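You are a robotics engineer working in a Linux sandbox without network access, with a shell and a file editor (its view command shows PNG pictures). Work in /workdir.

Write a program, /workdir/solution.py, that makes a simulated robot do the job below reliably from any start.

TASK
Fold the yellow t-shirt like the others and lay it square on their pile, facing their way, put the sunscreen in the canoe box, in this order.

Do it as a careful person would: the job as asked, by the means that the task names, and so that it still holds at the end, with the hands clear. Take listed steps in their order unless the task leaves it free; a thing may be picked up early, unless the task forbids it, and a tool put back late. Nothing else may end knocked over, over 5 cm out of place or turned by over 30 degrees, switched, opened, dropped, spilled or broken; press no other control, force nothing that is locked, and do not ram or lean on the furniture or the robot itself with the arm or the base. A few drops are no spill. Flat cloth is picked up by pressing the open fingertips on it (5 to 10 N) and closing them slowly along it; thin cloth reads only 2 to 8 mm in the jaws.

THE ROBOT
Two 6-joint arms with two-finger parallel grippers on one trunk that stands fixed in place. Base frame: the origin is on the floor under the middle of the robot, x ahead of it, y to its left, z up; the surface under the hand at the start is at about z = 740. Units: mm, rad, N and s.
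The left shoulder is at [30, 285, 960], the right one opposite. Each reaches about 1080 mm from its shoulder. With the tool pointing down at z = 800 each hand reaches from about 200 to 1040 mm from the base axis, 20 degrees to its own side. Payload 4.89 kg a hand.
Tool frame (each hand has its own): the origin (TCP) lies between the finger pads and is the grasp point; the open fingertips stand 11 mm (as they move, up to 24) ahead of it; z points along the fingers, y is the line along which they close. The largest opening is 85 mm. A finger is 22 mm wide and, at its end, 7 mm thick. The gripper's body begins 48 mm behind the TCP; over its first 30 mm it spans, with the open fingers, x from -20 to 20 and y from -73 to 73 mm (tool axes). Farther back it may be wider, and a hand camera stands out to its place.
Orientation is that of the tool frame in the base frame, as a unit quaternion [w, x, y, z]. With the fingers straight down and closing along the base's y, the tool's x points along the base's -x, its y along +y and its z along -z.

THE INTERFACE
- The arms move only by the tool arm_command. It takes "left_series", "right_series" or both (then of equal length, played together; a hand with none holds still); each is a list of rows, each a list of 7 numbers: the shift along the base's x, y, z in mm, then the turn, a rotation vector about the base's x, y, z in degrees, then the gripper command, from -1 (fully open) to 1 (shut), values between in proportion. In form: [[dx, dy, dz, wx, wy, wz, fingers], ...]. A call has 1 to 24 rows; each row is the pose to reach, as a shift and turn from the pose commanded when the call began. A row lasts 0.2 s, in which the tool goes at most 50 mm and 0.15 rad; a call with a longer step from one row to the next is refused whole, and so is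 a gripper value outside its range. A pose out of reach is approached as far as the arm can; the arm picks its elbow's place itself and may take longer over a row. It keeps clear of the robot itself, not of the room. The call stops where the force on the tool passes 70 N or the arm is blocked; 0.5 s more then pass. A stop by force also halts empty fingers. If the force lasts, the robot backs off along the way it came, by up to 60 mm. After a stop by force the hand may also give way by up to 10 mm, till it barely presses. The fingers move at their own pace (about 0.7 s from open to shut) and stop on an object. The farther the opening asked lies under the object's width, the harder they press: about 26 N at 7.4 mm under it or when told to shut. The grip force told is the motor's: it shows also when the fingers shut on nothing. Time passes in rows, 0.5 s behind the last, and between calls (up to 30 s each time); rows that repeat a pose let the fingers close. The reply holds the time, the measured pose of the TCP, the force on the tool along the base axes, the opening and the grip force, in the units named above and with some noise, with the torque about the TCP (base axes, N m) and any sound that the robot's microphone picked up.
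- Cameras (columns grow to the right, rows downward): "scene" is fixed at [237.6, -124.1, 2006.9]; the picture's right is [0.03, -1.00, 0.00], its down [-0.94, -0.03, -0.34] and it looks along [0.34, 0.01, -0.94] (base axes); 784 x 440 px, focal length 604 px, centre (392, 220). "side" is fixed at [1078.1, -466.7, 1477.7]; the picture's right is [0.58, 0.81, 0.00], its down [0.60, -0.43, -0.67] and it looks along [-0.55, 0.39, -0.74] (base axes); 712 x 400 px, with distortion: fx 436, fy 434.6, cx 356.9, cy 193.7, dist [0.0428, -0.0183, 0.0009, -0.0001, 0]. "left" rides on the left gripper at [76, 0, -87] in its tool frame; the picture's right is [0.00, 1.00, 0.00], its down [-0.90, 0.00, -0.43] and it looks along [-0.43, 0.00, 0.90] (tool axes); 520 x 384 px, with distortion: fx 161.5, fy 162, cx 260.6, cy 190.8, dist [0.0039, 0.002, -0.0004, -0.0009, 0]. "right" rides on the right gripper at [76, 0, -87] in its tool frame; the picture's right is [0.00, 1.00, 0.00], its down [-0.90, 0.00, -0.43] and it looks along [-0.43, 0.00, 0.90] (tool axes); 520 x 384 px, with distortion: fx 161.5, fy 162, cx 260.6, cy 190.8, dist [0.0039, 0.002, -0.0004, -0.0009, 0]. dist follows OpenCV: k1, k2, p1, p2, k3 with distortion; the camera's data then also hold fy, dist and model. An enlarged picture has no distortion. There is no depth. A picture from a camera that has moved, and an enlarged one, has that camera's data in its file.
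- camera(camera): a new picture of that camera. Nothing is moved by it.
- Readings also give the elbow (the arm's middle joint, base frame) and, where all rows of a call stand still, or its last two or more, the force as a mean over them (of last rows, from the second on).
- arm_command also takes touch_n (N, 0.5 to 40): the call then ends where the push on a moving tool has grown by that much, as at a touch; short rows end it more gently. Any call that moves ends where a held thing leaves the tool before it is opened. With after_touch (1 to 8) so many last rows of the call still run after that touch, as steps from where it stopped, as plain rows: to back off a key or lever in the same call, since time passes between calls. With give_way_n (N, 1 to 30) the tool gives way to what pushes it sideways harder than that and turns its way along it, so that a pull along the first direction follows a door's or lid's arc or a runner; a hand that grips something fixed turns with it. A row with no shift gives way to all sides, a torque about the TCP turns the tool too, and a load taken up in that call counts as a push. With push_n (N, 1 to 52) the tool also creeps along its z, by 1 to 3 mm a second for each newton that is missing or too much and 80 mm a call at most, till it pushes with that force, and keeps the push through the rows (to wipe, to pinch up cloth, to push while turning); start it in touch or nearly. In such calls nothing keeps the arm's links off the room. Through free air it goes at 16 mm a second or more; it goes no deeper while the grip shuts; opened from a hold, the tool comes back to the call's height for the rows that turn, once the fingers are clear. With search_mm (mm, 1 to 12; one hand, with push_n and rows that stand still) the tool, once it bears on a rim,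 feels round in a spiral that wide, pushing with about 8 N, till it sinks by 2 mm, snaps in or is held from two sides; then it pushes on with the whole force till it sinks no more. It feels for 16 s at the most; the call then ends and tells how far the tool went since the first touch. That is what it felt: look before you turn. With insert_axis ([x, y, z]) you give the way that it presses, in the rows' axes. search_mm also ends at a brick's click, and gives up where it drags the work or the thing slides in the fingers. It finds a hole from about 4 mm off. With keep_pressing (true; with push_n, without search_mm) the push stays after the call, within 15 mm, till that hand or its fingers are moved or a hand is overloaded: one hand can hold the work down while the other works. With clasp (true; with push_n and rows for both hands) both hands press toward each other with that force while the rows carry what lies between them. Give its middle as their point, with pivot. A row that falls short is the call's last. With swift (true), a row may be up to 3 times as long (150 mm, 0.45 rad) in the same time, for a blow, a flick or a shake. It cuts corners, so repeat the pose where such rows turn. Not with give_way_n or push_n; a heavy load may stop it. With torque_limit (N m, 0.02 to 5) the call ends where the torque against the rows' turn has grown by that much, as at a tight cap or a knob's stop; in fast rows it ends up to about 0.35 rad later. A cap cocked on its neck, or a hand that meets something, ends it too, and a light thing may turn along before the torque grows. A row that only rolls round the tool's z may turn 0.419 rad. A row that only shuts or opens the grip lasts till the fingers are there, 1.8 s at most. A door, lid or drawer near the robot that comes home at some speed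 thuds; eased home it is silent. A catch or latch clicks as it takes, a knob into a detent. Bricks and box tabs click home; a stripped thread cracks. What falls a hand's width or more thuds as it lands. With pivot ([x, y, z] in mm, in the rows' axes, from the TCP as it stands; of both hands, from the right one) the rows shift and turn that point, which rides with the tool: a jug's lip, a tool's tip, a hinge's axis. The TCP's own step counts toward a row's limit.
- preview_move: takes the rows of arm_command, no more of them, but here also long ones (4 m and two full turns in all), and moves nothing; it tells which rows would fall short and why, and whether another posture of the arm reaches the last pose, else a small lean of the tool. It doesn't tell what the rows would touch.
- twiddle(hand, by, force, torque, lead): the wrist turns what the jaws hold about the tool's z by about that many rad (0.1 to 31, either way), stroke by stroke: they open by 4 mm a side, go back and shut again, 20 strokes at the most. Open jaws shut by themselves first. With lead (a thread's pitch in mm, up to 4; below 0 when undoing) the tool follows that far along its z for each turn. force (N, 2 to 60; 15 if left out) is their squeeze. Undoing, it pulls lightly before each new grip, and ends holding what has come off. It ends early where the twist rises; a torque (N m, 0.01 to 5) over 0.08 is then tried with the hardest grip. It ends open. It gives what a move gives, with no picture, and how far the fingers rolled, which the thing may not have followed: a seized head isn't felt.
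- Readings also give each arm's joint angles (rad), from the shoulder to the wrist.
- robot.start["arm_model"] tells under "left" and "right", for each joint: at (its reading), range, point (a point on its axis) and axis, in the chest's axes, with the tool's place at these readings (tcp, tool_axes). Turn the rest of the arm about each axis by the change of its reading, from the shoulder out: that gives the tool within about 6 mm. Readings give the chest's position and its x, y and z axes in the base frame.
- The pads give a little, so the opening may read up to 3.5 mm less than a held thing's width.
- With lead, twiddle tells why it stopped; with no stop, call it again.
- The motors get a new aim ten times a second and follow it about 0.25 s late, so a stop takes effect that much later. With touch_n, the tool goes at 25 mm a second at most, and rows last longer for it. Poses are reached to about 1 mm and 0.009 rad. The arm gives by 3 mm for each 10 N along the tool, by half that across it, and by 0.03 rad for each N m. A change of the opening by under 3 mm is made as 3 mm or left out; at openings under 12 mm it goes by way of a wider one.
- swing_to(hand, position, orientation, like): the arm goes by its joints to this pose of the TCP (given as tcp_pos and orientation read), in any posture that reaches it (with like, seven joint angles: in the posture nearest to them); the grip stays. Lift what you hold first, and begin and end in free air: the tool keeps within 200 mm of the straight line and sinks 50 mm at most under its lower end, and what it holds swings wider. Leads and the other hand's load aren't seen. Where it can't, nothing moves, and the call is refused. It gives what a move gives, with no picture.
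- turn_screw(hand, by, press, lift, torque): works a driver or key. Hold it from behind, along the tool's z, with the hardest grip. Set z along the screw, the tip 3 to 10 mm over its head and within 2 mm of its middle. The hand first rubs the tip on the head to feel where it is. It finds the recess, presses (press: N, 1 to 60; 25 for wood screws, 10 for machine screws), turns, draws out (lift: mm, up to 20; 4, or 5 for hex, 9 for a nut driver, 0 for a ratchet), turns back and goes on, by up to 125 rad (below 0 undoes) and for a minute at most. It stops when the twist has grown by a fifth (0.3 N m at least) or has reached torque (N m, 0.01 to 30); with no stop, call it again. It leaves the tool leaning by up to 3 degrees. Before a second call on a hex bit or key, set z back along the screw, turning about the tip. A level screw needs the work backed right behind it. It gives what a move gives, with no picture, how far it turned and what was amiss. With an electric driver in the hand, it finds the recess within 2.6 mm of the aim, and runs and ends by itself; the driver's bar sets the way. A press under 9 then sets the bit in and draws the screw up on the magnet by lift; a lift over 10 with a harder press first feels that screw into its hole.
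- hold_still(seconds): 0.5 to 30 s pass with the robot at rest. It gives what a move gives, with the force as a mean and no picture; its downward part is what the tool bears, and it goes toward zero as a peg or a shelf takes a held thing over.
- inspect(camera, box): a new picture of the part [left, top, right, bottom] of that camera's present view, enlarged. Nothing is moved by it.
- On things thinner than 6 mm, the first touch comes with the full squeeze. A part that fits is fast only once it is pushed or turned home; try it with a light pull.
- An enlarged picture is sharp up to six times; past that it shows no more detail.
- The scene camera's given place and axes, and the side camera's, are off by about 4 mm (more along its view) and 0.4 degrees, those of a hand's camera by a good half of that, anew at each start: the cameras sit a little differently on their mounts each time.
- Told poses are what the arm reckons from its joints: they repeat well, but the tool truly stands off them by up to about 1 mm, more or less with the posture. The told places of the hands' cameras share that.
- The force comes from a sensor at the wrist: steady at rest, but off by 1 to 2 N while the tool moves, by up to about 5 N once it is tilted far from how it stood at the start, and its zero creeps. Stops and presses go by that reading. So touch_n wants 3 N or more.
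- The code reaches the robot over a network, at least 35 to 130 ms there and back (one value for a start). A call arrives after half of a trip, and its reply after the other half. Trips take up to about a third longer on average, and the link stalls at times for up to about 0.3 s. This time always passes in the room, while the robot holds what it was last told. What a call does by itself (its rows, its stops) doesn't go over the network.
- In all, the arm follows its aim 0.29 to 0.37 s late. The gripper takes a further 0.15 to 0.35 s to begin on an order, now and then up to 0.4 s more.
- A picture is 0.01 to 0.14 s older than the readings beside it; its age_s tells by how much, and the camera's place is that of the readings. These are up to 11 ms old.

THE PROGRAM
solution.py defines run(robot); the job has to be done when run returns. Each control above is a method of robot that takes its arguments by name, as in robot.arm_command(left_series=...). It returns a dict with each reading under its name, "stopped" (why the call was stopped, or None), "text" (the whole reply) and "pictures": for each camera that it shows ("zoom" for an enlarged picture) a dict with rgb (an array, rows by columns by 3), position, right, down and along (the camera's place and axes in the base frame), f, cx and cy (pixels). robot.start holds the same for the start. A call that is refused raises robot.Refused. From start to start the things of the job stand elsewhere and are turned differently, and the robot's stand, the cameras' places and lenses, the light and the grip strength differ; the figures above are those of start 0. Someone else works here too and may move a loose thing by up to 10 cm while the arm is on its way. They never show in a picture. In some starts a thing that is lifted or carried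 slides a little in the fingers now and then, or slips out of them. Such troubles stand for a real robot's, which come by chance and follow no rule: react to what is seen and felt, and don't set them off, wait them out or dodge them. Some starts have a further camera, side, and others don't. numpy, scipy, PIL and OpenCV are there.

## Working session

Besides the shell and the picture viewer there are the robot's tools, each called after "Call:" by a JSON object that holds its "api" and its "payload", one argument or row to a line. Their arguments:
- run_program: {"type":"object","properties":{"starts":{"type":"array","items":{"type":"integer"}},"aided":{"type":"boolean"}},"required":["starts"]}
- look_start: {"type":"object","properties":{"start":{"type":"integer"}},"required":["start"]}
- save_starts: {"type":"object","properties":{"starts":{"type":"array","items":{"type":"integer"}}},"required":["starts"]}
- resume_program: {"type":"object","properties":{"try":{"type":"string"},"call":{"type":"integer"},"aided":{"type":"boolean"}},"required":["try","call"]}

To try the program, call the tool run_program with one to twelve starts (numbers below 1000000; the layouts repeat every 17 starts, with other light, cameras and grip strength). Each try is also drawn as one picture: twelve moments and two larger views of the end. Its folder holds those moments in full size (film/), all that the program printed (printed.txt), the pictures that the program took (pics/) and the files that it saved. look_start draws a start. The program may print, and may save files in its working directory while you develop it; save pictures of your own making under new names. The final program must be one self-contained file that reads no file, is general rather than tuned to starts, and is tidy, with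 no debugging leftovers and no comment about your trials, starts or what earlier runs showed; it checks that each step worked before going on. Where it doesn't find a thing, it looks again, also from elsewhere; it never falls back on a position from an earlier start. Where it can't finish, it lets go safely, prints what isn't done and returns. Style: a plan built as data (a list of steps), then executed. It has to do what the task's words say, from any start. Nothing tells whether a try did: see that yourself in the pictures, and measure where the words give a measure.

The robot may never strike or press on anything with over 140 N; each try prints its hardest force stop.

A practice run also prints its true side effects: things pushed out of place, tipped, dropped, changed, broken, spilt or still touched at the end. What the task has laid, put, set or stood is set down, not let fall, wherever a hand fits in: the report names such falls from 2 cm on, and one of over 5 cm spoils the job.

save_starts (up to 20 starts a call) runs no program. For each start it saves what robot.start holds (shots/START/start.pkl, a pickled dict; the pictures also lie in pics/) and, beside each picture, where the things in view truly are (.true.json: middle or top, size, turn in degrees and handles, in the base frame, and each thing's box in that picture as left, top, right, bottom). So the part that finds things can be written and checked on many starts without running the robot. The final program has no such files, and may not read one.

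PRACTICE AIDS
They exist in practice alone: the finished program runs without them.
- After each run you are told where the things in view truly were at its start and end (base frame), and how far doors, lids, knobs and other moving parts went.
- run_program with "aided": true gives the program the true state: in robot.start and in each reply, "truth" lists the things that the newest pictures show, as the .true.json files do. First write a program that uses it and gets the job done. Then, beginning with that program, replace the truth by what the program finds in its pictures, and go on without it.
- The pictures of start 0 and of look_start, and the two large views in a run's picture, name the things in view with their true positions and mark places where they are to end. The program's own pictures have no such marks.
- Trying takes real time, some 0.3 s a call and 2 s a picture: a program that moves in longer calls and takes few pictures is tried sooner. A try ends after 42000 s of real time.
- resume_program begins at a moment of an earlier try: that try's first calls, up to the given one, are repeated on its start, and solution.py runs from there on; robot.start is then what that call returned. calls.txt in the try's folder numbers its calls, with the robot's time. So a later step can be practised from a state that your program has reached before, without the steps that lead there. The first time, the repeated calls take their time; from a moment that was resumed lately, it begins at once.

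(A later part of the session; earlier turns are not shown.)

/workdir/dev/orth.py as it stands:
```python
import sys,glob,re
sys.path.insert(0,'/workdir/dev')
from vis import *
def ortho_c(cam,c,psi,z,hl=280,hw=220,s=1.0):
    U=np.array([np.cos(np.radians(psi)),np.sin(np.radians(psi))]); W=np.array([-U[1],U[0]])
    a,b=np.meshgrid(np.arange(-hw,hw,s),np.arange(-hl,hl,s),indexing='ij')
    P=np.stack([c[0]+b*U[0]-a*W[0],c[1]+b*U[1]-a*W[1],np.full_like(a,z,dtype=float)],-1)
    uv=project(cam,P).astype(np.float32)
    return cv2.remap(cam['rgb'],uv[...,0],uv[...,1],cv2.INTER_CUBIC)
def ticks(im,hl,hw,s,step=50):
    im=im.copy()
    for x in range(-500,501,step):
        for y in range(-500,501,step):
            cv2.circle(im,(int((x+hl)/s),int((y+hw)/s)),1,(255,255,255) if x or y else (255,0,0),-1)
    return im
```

Call:
{"api": "run_program", "payload": {
  "starts": [136,137,138,139,140,141,142,146,148,149,151,152]
}}

```text
start 136: the program ran to its end; ended at 173 s after 94 calls; force stops 0; side effects: none; picture: runs/016_start136/film.png
truly, at the start (base frame, mm): yellow t-shirt middle [712.0, 75.0, 742.0], its own corners (two of the hem, then the upper outer ends) [[932.0, -106.0, 742.0], [954.0, 226.0, 742.0], [614.0, 335.0, 743.0], [581.0, -169.0, 743.0]], the middle of its top edge [509.0, 89.0, 742.0], 100% lying open; sunscreen middle [809.0, -384.0, 789.0], turned 96.0 degrees; camp box top [642.0, -328.0, 744.0], turned 67.0 degrees; canoe box middle [642.0, -328.0, 767.0], turned 67.0 degrees; folded yellow t-shirt middle [720.0, 508.0, 771.0], turned 103.0 degrees; folded yellow t-shirt middle [721.0, 499.0, 750.0], turned 100.0 degrees
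truly, at the end (base frame, mm): yellow t-shirt middle [729.0, 501.0, 793.0], its own corners (two of the hem, then the upper outer ends) [[645.0, 446.0, 792.0], [644.0, 520.0, 788.0], [694.0, 459.0, 805.0], [741.0, 425.0, 792.0]], the middle of its top edge [618.0, 491.0, 783.0], 28% lying open; sunscreen middle [641.0, -329.0, 793.0], turned 95.0 degrees; camp box top [642.0, -328.0, 744.0], turned 67.0 degrees; canoe box middle [642.0, -328.0, 767.0], turned 67.0 degrees; folded yellow t-shirt middle [720.0, 508.0, 771.0], turned 103.0 degrees; folded yellow t-shirt middle [721.0, 499.0, 750.0], turned 100.0 degrees
The shirt lies folded on the pile, and the sunscreen is in the canoe box.

start 137: the program ran to its end; ended at 117 s after 52 calls; force stops 0; side effects: none; picture: runs/016_start137/film.png
truly, at the start (base frame, mm): yellow t-shirt middle [757.0, 36.0, 742.0], its own corners (two of the hem, then the upper outer ends) [[993.0, -125.0, 742.0], [984.0, 208.0, 742.0], [636.0, 285.0, 743.0], [649.0, -219.0, 743.0]], the middle of its top edge [554.0, 31.0, 742.0], 100% lying open; sunscreen middle [861.0, -320.0, 789.0], turned 175.0 degrees; camp box top [640.0, -336.0, 744.0], turned 116.0 degrees; canoe box middle [640.0, -336.0, 767.0], turned 116.0 degrees
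truly, at the end (base frame, mm): yellow t-shirt middle [474.0, 182.0, 755.0], its own corners (two of the hem, then the upper outer ends) [[363.0, 136.0, 751.0], [364.0, 215.0, 751.0], [489.0, 185.0, 774.0], [431.0, 157.0, 754.0]], the middle of its top edge [421.0, 251.0, 763.0], 27% lying open; sunscreen middle [861.0, -320.0, 789.0], turned 175.0 degrees; camp box top [640.0, -336.0, 744.0], turned 116.0 degrees
Could not fold the shirt in half: the shirt slipped from the fingers.
Not done: fold the shirt in half; line the shirt up with the pile; lay the shirt on the pile; square it up with the pile; put the sunscreen in the canoe box.

start 138: the program ran to its end; ended at 176 s after 94 calls; force stops 0; side effects: none; picture: runs/016_start138/film.png
truly, at the start (base frame, mm): yellow t-shirt middle [623.0, 131.0, 742.0], its own corners (two of the hem, then the upper outer ends) [[851.0, -40.0, 742.0], [858.0, 293.0, 742.0], [513.0, 386.0, 743.0], [503.0, -119.0, 743.0]], the middle of its top edge [420.0, 135.0, 742.0], 100% lying open; sunscreen middle [871.0, -297.0, 789.0], turned -50.0 degrees; camp box top [648.0, -282.0, 744.0], turned 84.0 degrees; canoe box middle [648.0, -282.0, 767.0], turned 84.0 degrees; folded yellow t-shirt middle [732.0, 560.0, 771.0], turned 109.0 degrees; folded yellow t-shirt middle [734.0, 554.0, 750.0], turned 106.0 degrees
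truly, at the end (base frame, mm): yellow t-shirt middle [750.0, 550.0, 790.0], its own corners (two of the hem, then the upper outer ends) [[681.0, 474.0, 791.0], [667.0, 557.0, 788.0], [713.0, 507.0, 800.0], [733.0, 472.0, 785.0]], the middle of its top edge [643.0, 511.0, 774.0], 29% lying open; sunscreen middle [648.0, -282.0, 793.0], turned -50.0 degrees; camp box top [648.0, -282.0, 744.0], turned 84.0 degrees; canoe box middle [648.0, -282.0, 767.0], turned 84.0 degrees; folded yellow t-shirt middle [743.0, 585.0, 771.0], turned 111.0 degrees; folded yellow t-shirt middle [735.0, 557.0, 750.0], turned 106.0 degrees
The shirt lies folded on the pile, and the sunscreen is in the canoe box.

start 139: the program ran to its end; ended at 191 s after 95 calls; force stops 0; side effects: none; picture: runs/016_start139/film.png
truly, at the start (base frame, mm): yellow t-shirt middle [680.0, 74.0, 742.0], its own corners (two of the hem, then the upper outer ends) [[928.0, -66.0, 742.0], [892.0, 265.0, 742.0], [539.0, 313.0, 743.0], [593.0, -189.0, 743.0]], the middle of its top edge [478.0, 52.0, 742.0], 100% lying open; sunscreen middle [845.0, -298.0, 789.0], turned -3.0 degrees; camp box top [583.0, -265.0, 744.0], turned 168.0 degrees; canoe box middle [583.0, -265.0, 767.0], turned 168.0 degrees
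truly, at the end (base frame, mm): yellow t-shirt middle [687.0, 510.0, 792.0], its own corners (two of the hem, then the upper outer ends) [[633.0, 438.0, 791.0], [619.0, 515.0, 789.0], [650.0, 452.0, 804.0], [640.0, 450.0, 791.0]], the middle of its top edge [563.0, 494.0, 783.0], 31% lying open; sunscreen middle [586.0, -261.0, 793.0], turned -3.0 degrees; camp box top [583.0, -265.0, 744.0], turned 168.0 degrees; canoe box middle [583.0, -265.0, 767.0], turned 168.0 degrees; folded yellow t-shirt middle [666.0, 520.0, 771.0], turned 98.0 degrees; folded yellow t-shirt middle [666.0, 511.0, 750.0], turned 95.0 degrees
The shirt lies folded on the pile, and the sunscreen is in the canoe box.

start 140: the program ran to its end; ended at 186 s after 94 calls; force stops 0; side effects: none; picture: runs/016_start140/film.png
truly, at the start (base frame, mm): yellow t-shirt middle [677.0, 131.0, 742.0], its own corners (two of the hem, then the upper outer ends) [[900.0, -46.0, 742.0], [916.0, 286.0, 742.0], [575.0, 389.0, 743.0], [550.0, -115.0, 743.0]], the middle of its top edge [474.0, 141.0, 742.0], 100% lying open; sunscreen middle [798.0, -317.0, 789.0], turned -120.0 degrees; camp box top [640.0, -203.0, 744.0], turned 79.0 degrees; folded yellow t-shirt middle [686.0, 573.0, 771.0], turned 77.0 degrees; folded yellow t-shirt middle [687.0, 572.0, 750.0], turned 75.0 degrees
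truly, at the end (base frame, mm): yellow t-shirt middle [700.0, 563.0, 794.0], its own corners (two of the hem, then the upper outer ends) [[601.0, 540.0, 791.0], [628.0, 599.0, 789.0], [649.0, 534.0, 805.0], [701.0, 492.0, 795.0]], the middle of its top edge [585.0, 583.0, 783.0], 28% lying open; sunscreen middle [637.0, -199.0, 793.0], turned -120.0 degrees; camp box top [640.0, -203.0, 744.0], turned 79.0 degrees; canoe box middle [640.0, -203.0, 767.0], turned 79.0 degrees; folded yellow t-shirt middle [686.0, 573.0, 771.0], turned 77.0 degrees; folded yellow t-shirt middle [687.0, 572.0, 750.0], turned 75.0 degrees
The shirt lies folded on the pile, and the sunscreen is in the canoe box.

start 141: the program ran to its end; ended at 179 s after 94 calls; force stops 0; side effects: none; picture: runs/016_start141/film.png
truly, at the start (base frame, mm): yellow t-shirt middle [761.0, 128.0, 742.0], its own corners (two of the hem, then the upper outer ends) [[992.0, -39.0, 742.0], [993.0, 294.0, 742.0], [647.0, 381.0, 743.0], [646.0, -124.0, 743.0]], the middle of its top edge [558.0, 128.0, 742.0], 100% lying open; sunscreen middle [857.0, -145.0, 789.0], turned 126.0 degrees; camp box top [749.0, -275.0, 744.0], turned 82.0 degrees; canoe box middle [749.0, -275.0, 767.0], turned 82.0 degrees
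truly, at the end (base frame, mm): yellow t-shirt middle [840.0, 559.0, 793.0], its own corners (two of the hem, then the upper outer ends) [[751.0, 520.0, 792.0], [763.0, 585.0, 788.0], [790.0, 517.0, 805.0], [840.0, 483.0, 790.0]], the middle of its top edge [719.0, 571.0, 783.0], 29% lying open; sunscreen middle [745.0, -273.0, 793.0], turned 127.0 degrees; camp box top [749.0, -275.0, 744.0], turned 82.0 degrees; canoe box middle [749.0, -275.0, 767.0], turned 82.0 degrees; folded yellow t-shirt middle [829.0, 575.0, 771.0], turned 84.0 degrees; folded yellow t-shirt middle [825.0, 573.0, 750.0], turned 81.0 degrees
The shirt lies folded on the pile, and the sunscreen is in the canoe box.

start 142: the program ran to its end; ended at 207 s after 105 calls; force stops 0; side effects: none; picture: runs/016_start142/film.png
truly, at the start (base frame, mm): yellow t-shirt middle [782.0, 145.0, 742.0], its own corners (two of the hem, then the upper outer ends) [[1013.0, -22.0, 742.0], [1013.0, 311.0, 742.0], [667.0, 397.0, 743.0], [667.0, -107.0, 743.0]], the middle of its top edge [579.0, 145.0, 742.0], 100% lying open; sunscreen middle [866.0, -50.0, 789.0], turned -96.0 degrees; camp box top [793.0, -311.0, 744.0], turned 137.0 degrees; canoe box middle [793.0, -311.0, 767.0], turned 137.0 degrees
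truly, at the end (base frame, mm): yellow t-shirt middle [837.0, 552.0, 791.0], its own corners (two of the hem, then the upper outer ends) [[732.0, 561.0, 769.0], [757.0, 614.0, 773.0], [783.0, 528.0, 804.0], [849.0, 495.0, 791.0]], the middle of its top edge [736.0, 582.0, 774.0], 26% lying open; sunscreen middle [792.0, -310.0, 793.0], turned -91.0 degrees; camp box top [793.0, -311.0, 744.0], turned 137.0 degrees; canoe box middle [793.0, -311.0, 767.0], turned 137.0 degrees; folded yellow t-shirt middle [888.0, 568.0, 771.0], turned 62.0 degrees; folded yellow t-shirt middle [849.0, 552.0, 750.0], turned 69.0 degrees
The shirt lies folded on the pile, and the sunscreen is in the canoe box.

start 146: the program ran to its end; ended at 166 s after 89 calls; force stops 0; side effects: none; picture: runs/016_start146/film.png
truly, at the start (base frame, mm): yellow t-shirt middle [701.0, 140.0, 742.0], its own corners (two of the hem, then the upper outer ends) [[927.0, -34.0, 742.0], [938.0, 299.0, 742.0], [595.0, 396.0, 743.0], [578.0, -108.0, 743.0]], the middle of its top edge [498.0, 147.0, 742.0], 100% lying open; sunscreen middle [830.0, -222.0, 789.0], turned 8.0 degrees; camp box top [686.0, -182.0, 744.0], turned 99.0 degrees; canoe box middle [686.0, -182.0, 767.0], turned 99.0 degrees
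truly, at the end (base frame, mm): yellow t-shirt middle [708.0, 583.0, 793.0], its own corners (two of the hem, then the upper outer ends) [[615.0, 598.0, 789.0], [655.0, 662.0, 789.0], [656.0, 572.0, 808.0], [669.0, 494.0, 775.0]], the middle of its top edge [610.0, 634.0, 776.0], 28% lying open; sunscreen middle [830.0, -222.0, 789.0], turned 8.0 degrees; camp box top [686.0, -182.0, 744.0], turned 99.0 degrees; folded yellow t-shirt middle [743.0, 590.0, 771.0], turned 58.0 degrees; folded yellow t-shirt middle [711.0, 581.0, 750.0], turned 60.0 degrees; canoe box middle [686.0, -182.0, 767.0], turned 99.0 degrees
Could not put the sunscreen in the canoe box: the right hand did not get through (it fell short).
Not done: put the sunscreen in the canoe box.

start 148: the program ran to its end; ended at 184 s after 94 calls; force stops 0; side effects: none; picture: runs/016_start148/film.png
truly, at the start (base frame, mm): yellow t-shirt middle [752.0, 120.0, 742.0], its own corners (two of the hem, then the upper outer ends) [[975.0, -58.0, 742.0], [992.0, 275.0, 742.0], [650.0, 378.0, 743.0], [625.0, -126.0, 743.0]], the middle of its top edge [549.0, 131.0, 742.0], 100% lying open; sunscreen middle [898.0, -146.0, 789.0], turned -101.0 degrees; camp box top [782.0, -200.0, 744.0], turned 93.0 degrees; canoe box middle [782.0, -200.0, 767.0], turned 93.0 degrees; folded yellow t-shirt middle [749.0, 552.0, 771.0], turned 81.0 degrees; folded yellow t-shirt middle [751.0, 554.0, 750.0], turned 78.0 degrees
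truly, at the end (base frame, mm): yellow t-shirt middle [762.0, 535.0, 793.0], its own corners (two of the hem, then the upper outer ends) [[685.0, 497.0, 791.0], [688.0, 555.0, 789.0], [709.0, 511.0, 787.0], [749.0, 446.0, 779.0]], the middle of its top edge [645.0, 544.0, 783.0], 29% lying open; sunscreen middle [782.0, -201.0, 793.0], turned -100.0 degrees; camp box top [782.0, -200.0, 744.0], turned 93.0 degrees; canoe box middle [782.0, -200.0, 767.0], turned 93.0 degrees; folded yellow t-shirt middle [750.0, 553.0, 771.0], turned 81.0 degrees; folded yellow t-shirt middle [751.0, 554.0, 750.0], turned 78.0 degrees
The shirt lies folded on the pile, and the sunscreen is in the canoe box.

start 149: the program ran to its end; ended at 190 s after 96 calls; force stops 0; side effects: none; picture: runs/016_start149/film.png
truly, at the start (base frame, mm): yellow t-shirt middle [721.0, 121.0, 742.0], its own corners (two of the hem, then the upper outer ends) [[961.0, -33.0, 742.0], [943.0, 299.0, 742.0], [593.0, 367.0, 743.0], [620.0, -137.0, 743.0]], the middle of its top edge [518.0, 110.0, 742.0], 100% lying open; sunscreen middle [915.0, -194.0, 789.0], turned 93.0 degrees; camp box top [713.0, -243.0, 744.0], turned 86.0 degrees; canoe box middle [713.0, -243.0, 767.0], turned 86.0 degrees; folded yellow t-shirt middle [775.0, 541.0, 771.0], turned 86.0 degrees; folded yellow t-shirt middle [777.0, 542.0, 750.0], turned 83.0 degrees
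truly, at the end (base frame, mm): yellow t-shirt middle [791.0, 531.0, 792.0], its own corners (two of the hem, then the upper outer ends) [[697.0, 482.0, 792.0], [699.0, 551.0, 789.0], [755.0, 498.0, 792.0], [825.0, 452.0, 790.0]], the middle of its top edge [677.0, 549.0, 783.0], 30% lying open; sunscreen middle [712.0, -240.0, 793.0], turned 94.0 degrees; camp box top [713.0, -243.0, 744.0], turned 86.0 degrees; canoe box middle [713.0, -243.0, 767.0], turned 86.0 degrees; folded yellow t-shirt middle [775.0, 541.0, 771.0], turned 86.0 degrees; folded yellow t-shirt middle [777.0, 542.0, 750.0], turned 83.0 degrees
The shirt lies folded on the pile, and the sunscreen is in the canoe box.

start 151: the program ran to its end; ended at 241 s after 123 calls; force stops 0; side effects: none; picture: runs/016_start151/film.png
truly, at the start (base frame, mm): yellow t-shirt middle [778.0, 130.0, 742.0], its own corners (two of the hem, then the upper outer ends) [[1003.0, -45.0, 742.0], [1015.0, 288.0, 742.0], [672.0, 387.0, 743.0], [654.0, -118.0, 743.0]], the middle of its top edge [575.0, 138.0, 742.0], 100% lying open; sunscreen middle [800.0, -82.0, 789.0], turned 87.0 degrees; camp box top [928.0, -329.0, 744.0], turned 95.0 degrees; folded yellow t-shirt middle [742.0, 559.0, 771.0], turned 103.0 degrees; canoe box middle [928.0, -329.0, 767.0], turned 95.0 degrees; folded yellow t-shirt middle [743.0, 550.0, 750.0], turned 100.0 degrees
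truly, at the end (base frame, mm): yellow t-shirt middle [759.0, 547.0, 792.0], its own corners (two of the hem, then the upper outer ends) [[692.0, 488.0, 792.0], [681.0, 559.0, 788.0], [724.0, 507.0, 792.0], [776.0, 434.0, 759.0]], the middle of its top edge [644.0, 516.0, 783.0], 30% lying open; sunscreen middle [926.0, -329.0, 793.0], turned 86.0 degrees; camp box top [928.0, -329.0, 744.0], turned 95.0 degrees; canoe box middle [928.0, -329.0, 767.0], turned 95.0 degrees; folded yellow t-shirt middle [743.0, 560.0, 771.0], turned 103.0 degrees; folded yellow t-shirt middle [743.0, 550.0, 750.0], turned 100.0 degrees
The shirt lies folded on the pile, and the sunscreen is in the canoe box.

start 152: the program ran to its end; ended at 153 s after 80 calls; force stops 0; side effects: none; picture: runs/016_start152/film.png
truly, at the start (base frame, mm): yellow t-shirt middle [634.0, 132.0, 742.0], its own corners (two of the hem, then the upper outer ends) [[874.0, -23.0, 742.0], [857.0, 310.0, 742.0], [507.0, 378.0, 743.0], [532.0, -126.0, 743.0]], the middle of its top edge [431.0, 121.0, 742.0], 100% lying open; sunscreen middle [864.0, -102.0, 789.0], turned -129.0 degrees; camp box top [673.0, -278.0, 744.0], turned 109.0 degrees; canoe box middle [673.0, -278.0, 767.0], turned 109.0 degrees; folded yellow t-shirt middle [774.0, 521.0, 771.0], turned 79.0 degrees; folded yellow t-shirt middle [776.0, 522.0, 750.0], turned 77.0 degrees
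truly, at the end (base frame, mm): yellow t-shirt middle [552.0, 235.0, 747.0], its own corners (two of the hem, then the upper outer ends) [[325.0, 248.0, 756.0], [344.0, 310.0, 753.0], [653.0, 160.0, 748.0], [660.0, 201.0, 768.0]], the middle of its top edge [736.0, 203.0, 742.0], 53% lying open; sunscreen middle [864.0, -102.0, 789.0], turned -129.0 degrees; camp box top [673.0, -278.0, 744.0], turned 109.0 degrees; folded yellow t-shirt middle [774.0, 521.0, 771.0], turned 79.0 degrees; folded yellow t-shirt middle [776.0, 522.0, 750.0], turned 77.0 degrees; canoe box middle [673.0, -278.0, 767.0], turned 109.0 degrees
Could not fold the shirt in half: the fingers did not get hold of the shirt.
Not done: fold the shirt in half; line the shirt up with the pile; lay the shirt on the pile; square it up with the pile; put the sunscreen in the canoe box.
```

```bash
cd /workdir; python dev/stage.py 016 fold_side all /tmp/s1.png; python dev/stage.py 016 fold_in_half all /tmp/s2.png; python dev/stage.py 016 line_up all /tmp/s3.png; python dev/stage.py 016 square_up all /tmp/s4.png; for d in runs/016_start*; do echo "== $d $(grep -h ^layout $d/log.txt)"; grep -hE "AGAIN|TROUBLE|^stack|  grip|Traceback" $d/log.txt | cut -c1-120; sed -n '/STEP fold_in_half/,/STEP line_up/p' $d/log.txt | grep -E "push_n" | grep -oE "w[0-9.]+ g[0-9]+" | grep -vE "^w(3[0-9]|4[0-9])\." | tr '\n' ' '; echo; done
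```

```text
== runs/016_start136 layout 0 {'drag': 55, 'pull': 50, 'slant': 30}
  grip [77.6, 46.9] 31.1
stack [-8.1, -8.2] union [-5.3, -5.8] 223.3 187.3 -3.2
w4.0 g24 w3.2 g9 
== runs/016_start137 layout 1 {'drag': 35, 'pull': 62, 'inset': -10, 'wide': 40}
TROUBLE the shirt slipped from the fingers
w4.1 g30 w1.7 g0 
== runs/016_start138 layout 2 {'drag': 35, 'pull': 50}
  grip [77.6, 59.4] 37.4
stack [-3.3, -5.7] union [5.9, 1.6] 224.3 200.6 3.8
w3.6 g29 w3.1 g6 
== runs/016_start139 layout 3 {'drag': 55, 'pull': 62, 'height': 68, 'short': 25}
  grip [77.2, 61.8] 38.7
stack [6.4, -6.2] union [1.4, -5.2] 233.5 187.7 2.6
w3.9 g28 w3.9 g5 
== runs/016_start140 layout 4 {'drag': 55, 'pull': 50, 'inset': -10, 'wide': 40}
  grip [77.4, 61.5] 38.5
stack [5.8, 6.1] union [3.9, -1.9] 221.2 186.8 1.9
w4.8 g9 w4.1 g9 
== runs/016_start141 layout 5 {'drag': 35, 'pull': 62, 'slant': 30}
  grip [77.3, 47.2] 31.4
stack [2.6, -4.7] union [0.9, -4.3] 225.9 190.2 2.2
w3.6 g5 w2.3 g10 
== runs/016_start142 layout 6 {'drag': 35, 'pull': 50, 'skew': 0, 'aim': (-14, 0)}
  grip [77.0, 61.8] 38.8
stack [-34.1, 6.5] union [4.9, 11.2] 276.8 186.6 0.7
AGAIN the shirt does not lie square on the pile
stack [-4.4, 0.2] union [13.1, 8.8] 262.2 190.4 1.8
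w6.1 g6 w2.7 g7 
== runs/016_start146 layout 10 {'drag': 55, 'pull': 50, 'inset': 0, 'wide': 34, 'slant': 30}
  grip [77.5, 45.5] 30.4
stack [1.0, 3.2] union [11.4, 5.9] 248.2 189.1 -3.2
AGAIN the sunscreen has gone from its place
TROUBLE the right hand did not get through (it fell short)
w3.1 g45 w3.1 g12 
== runs/016_start148 layout 12 {'drag': 55, 'pull': 62, 'skew': 0}
  grip [78.5, 63.4] 38.9
stack [0.9, -10.7] union [0.8, -9.0] 229.1 195.9 4.3
w4.0 g25 w4.0 g25 
== runs/016_start149 layout 13 {'drag': 35, 'pull': 62, 'inset': 0, 'wide': 34}
  grip [77.0, 61.4] 38.6
stack [-1.6, -7.9] union [1.1, -4.4] 221.7 201.1 2.8
w6.8 g7 w4.0 g7 
== runs/016_start151 layout 15 {'drag': 35, 'pull': 50, 'height': 68, 'short': 25}
AGAIN the fingers did not get hold of the shirt
AGAIN the fingers did not get hold of the shirt
  grip [77.5, 63.4] 39.3
stack [1.6, -17.5] union [2.3, -12.6] 225.2 191.9 1.0
AGAIN the shirt does not lie square on the pile
stack [0.4, -5.6] union [0.0, -10.1] 226.4 190.2 2.0
w4.5 g29 w0.0 g23 w4.5 g29 w0.0 g2 w4.5 g29 w3.5 g4 
== runs/016_start152 layout 16 {'drag': 55, 'pull': 62, 'aim': (11, -24)}
AGAIN the fingers did not get hold of the shirt
AGAIN the fingers did not get hold of the shirt
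AGAIN the fingers did not get hold of the shirt
AGAIN the fingers did not get hold of the shirt
TROUBLE the fingers did not get hold of the shirt
w3.6 g35 w0.0 g0 w3.6 g38 w0.8 g0 w3.6 g38 w0.0 g31 w5.1 g6 w0.4 g0 
```

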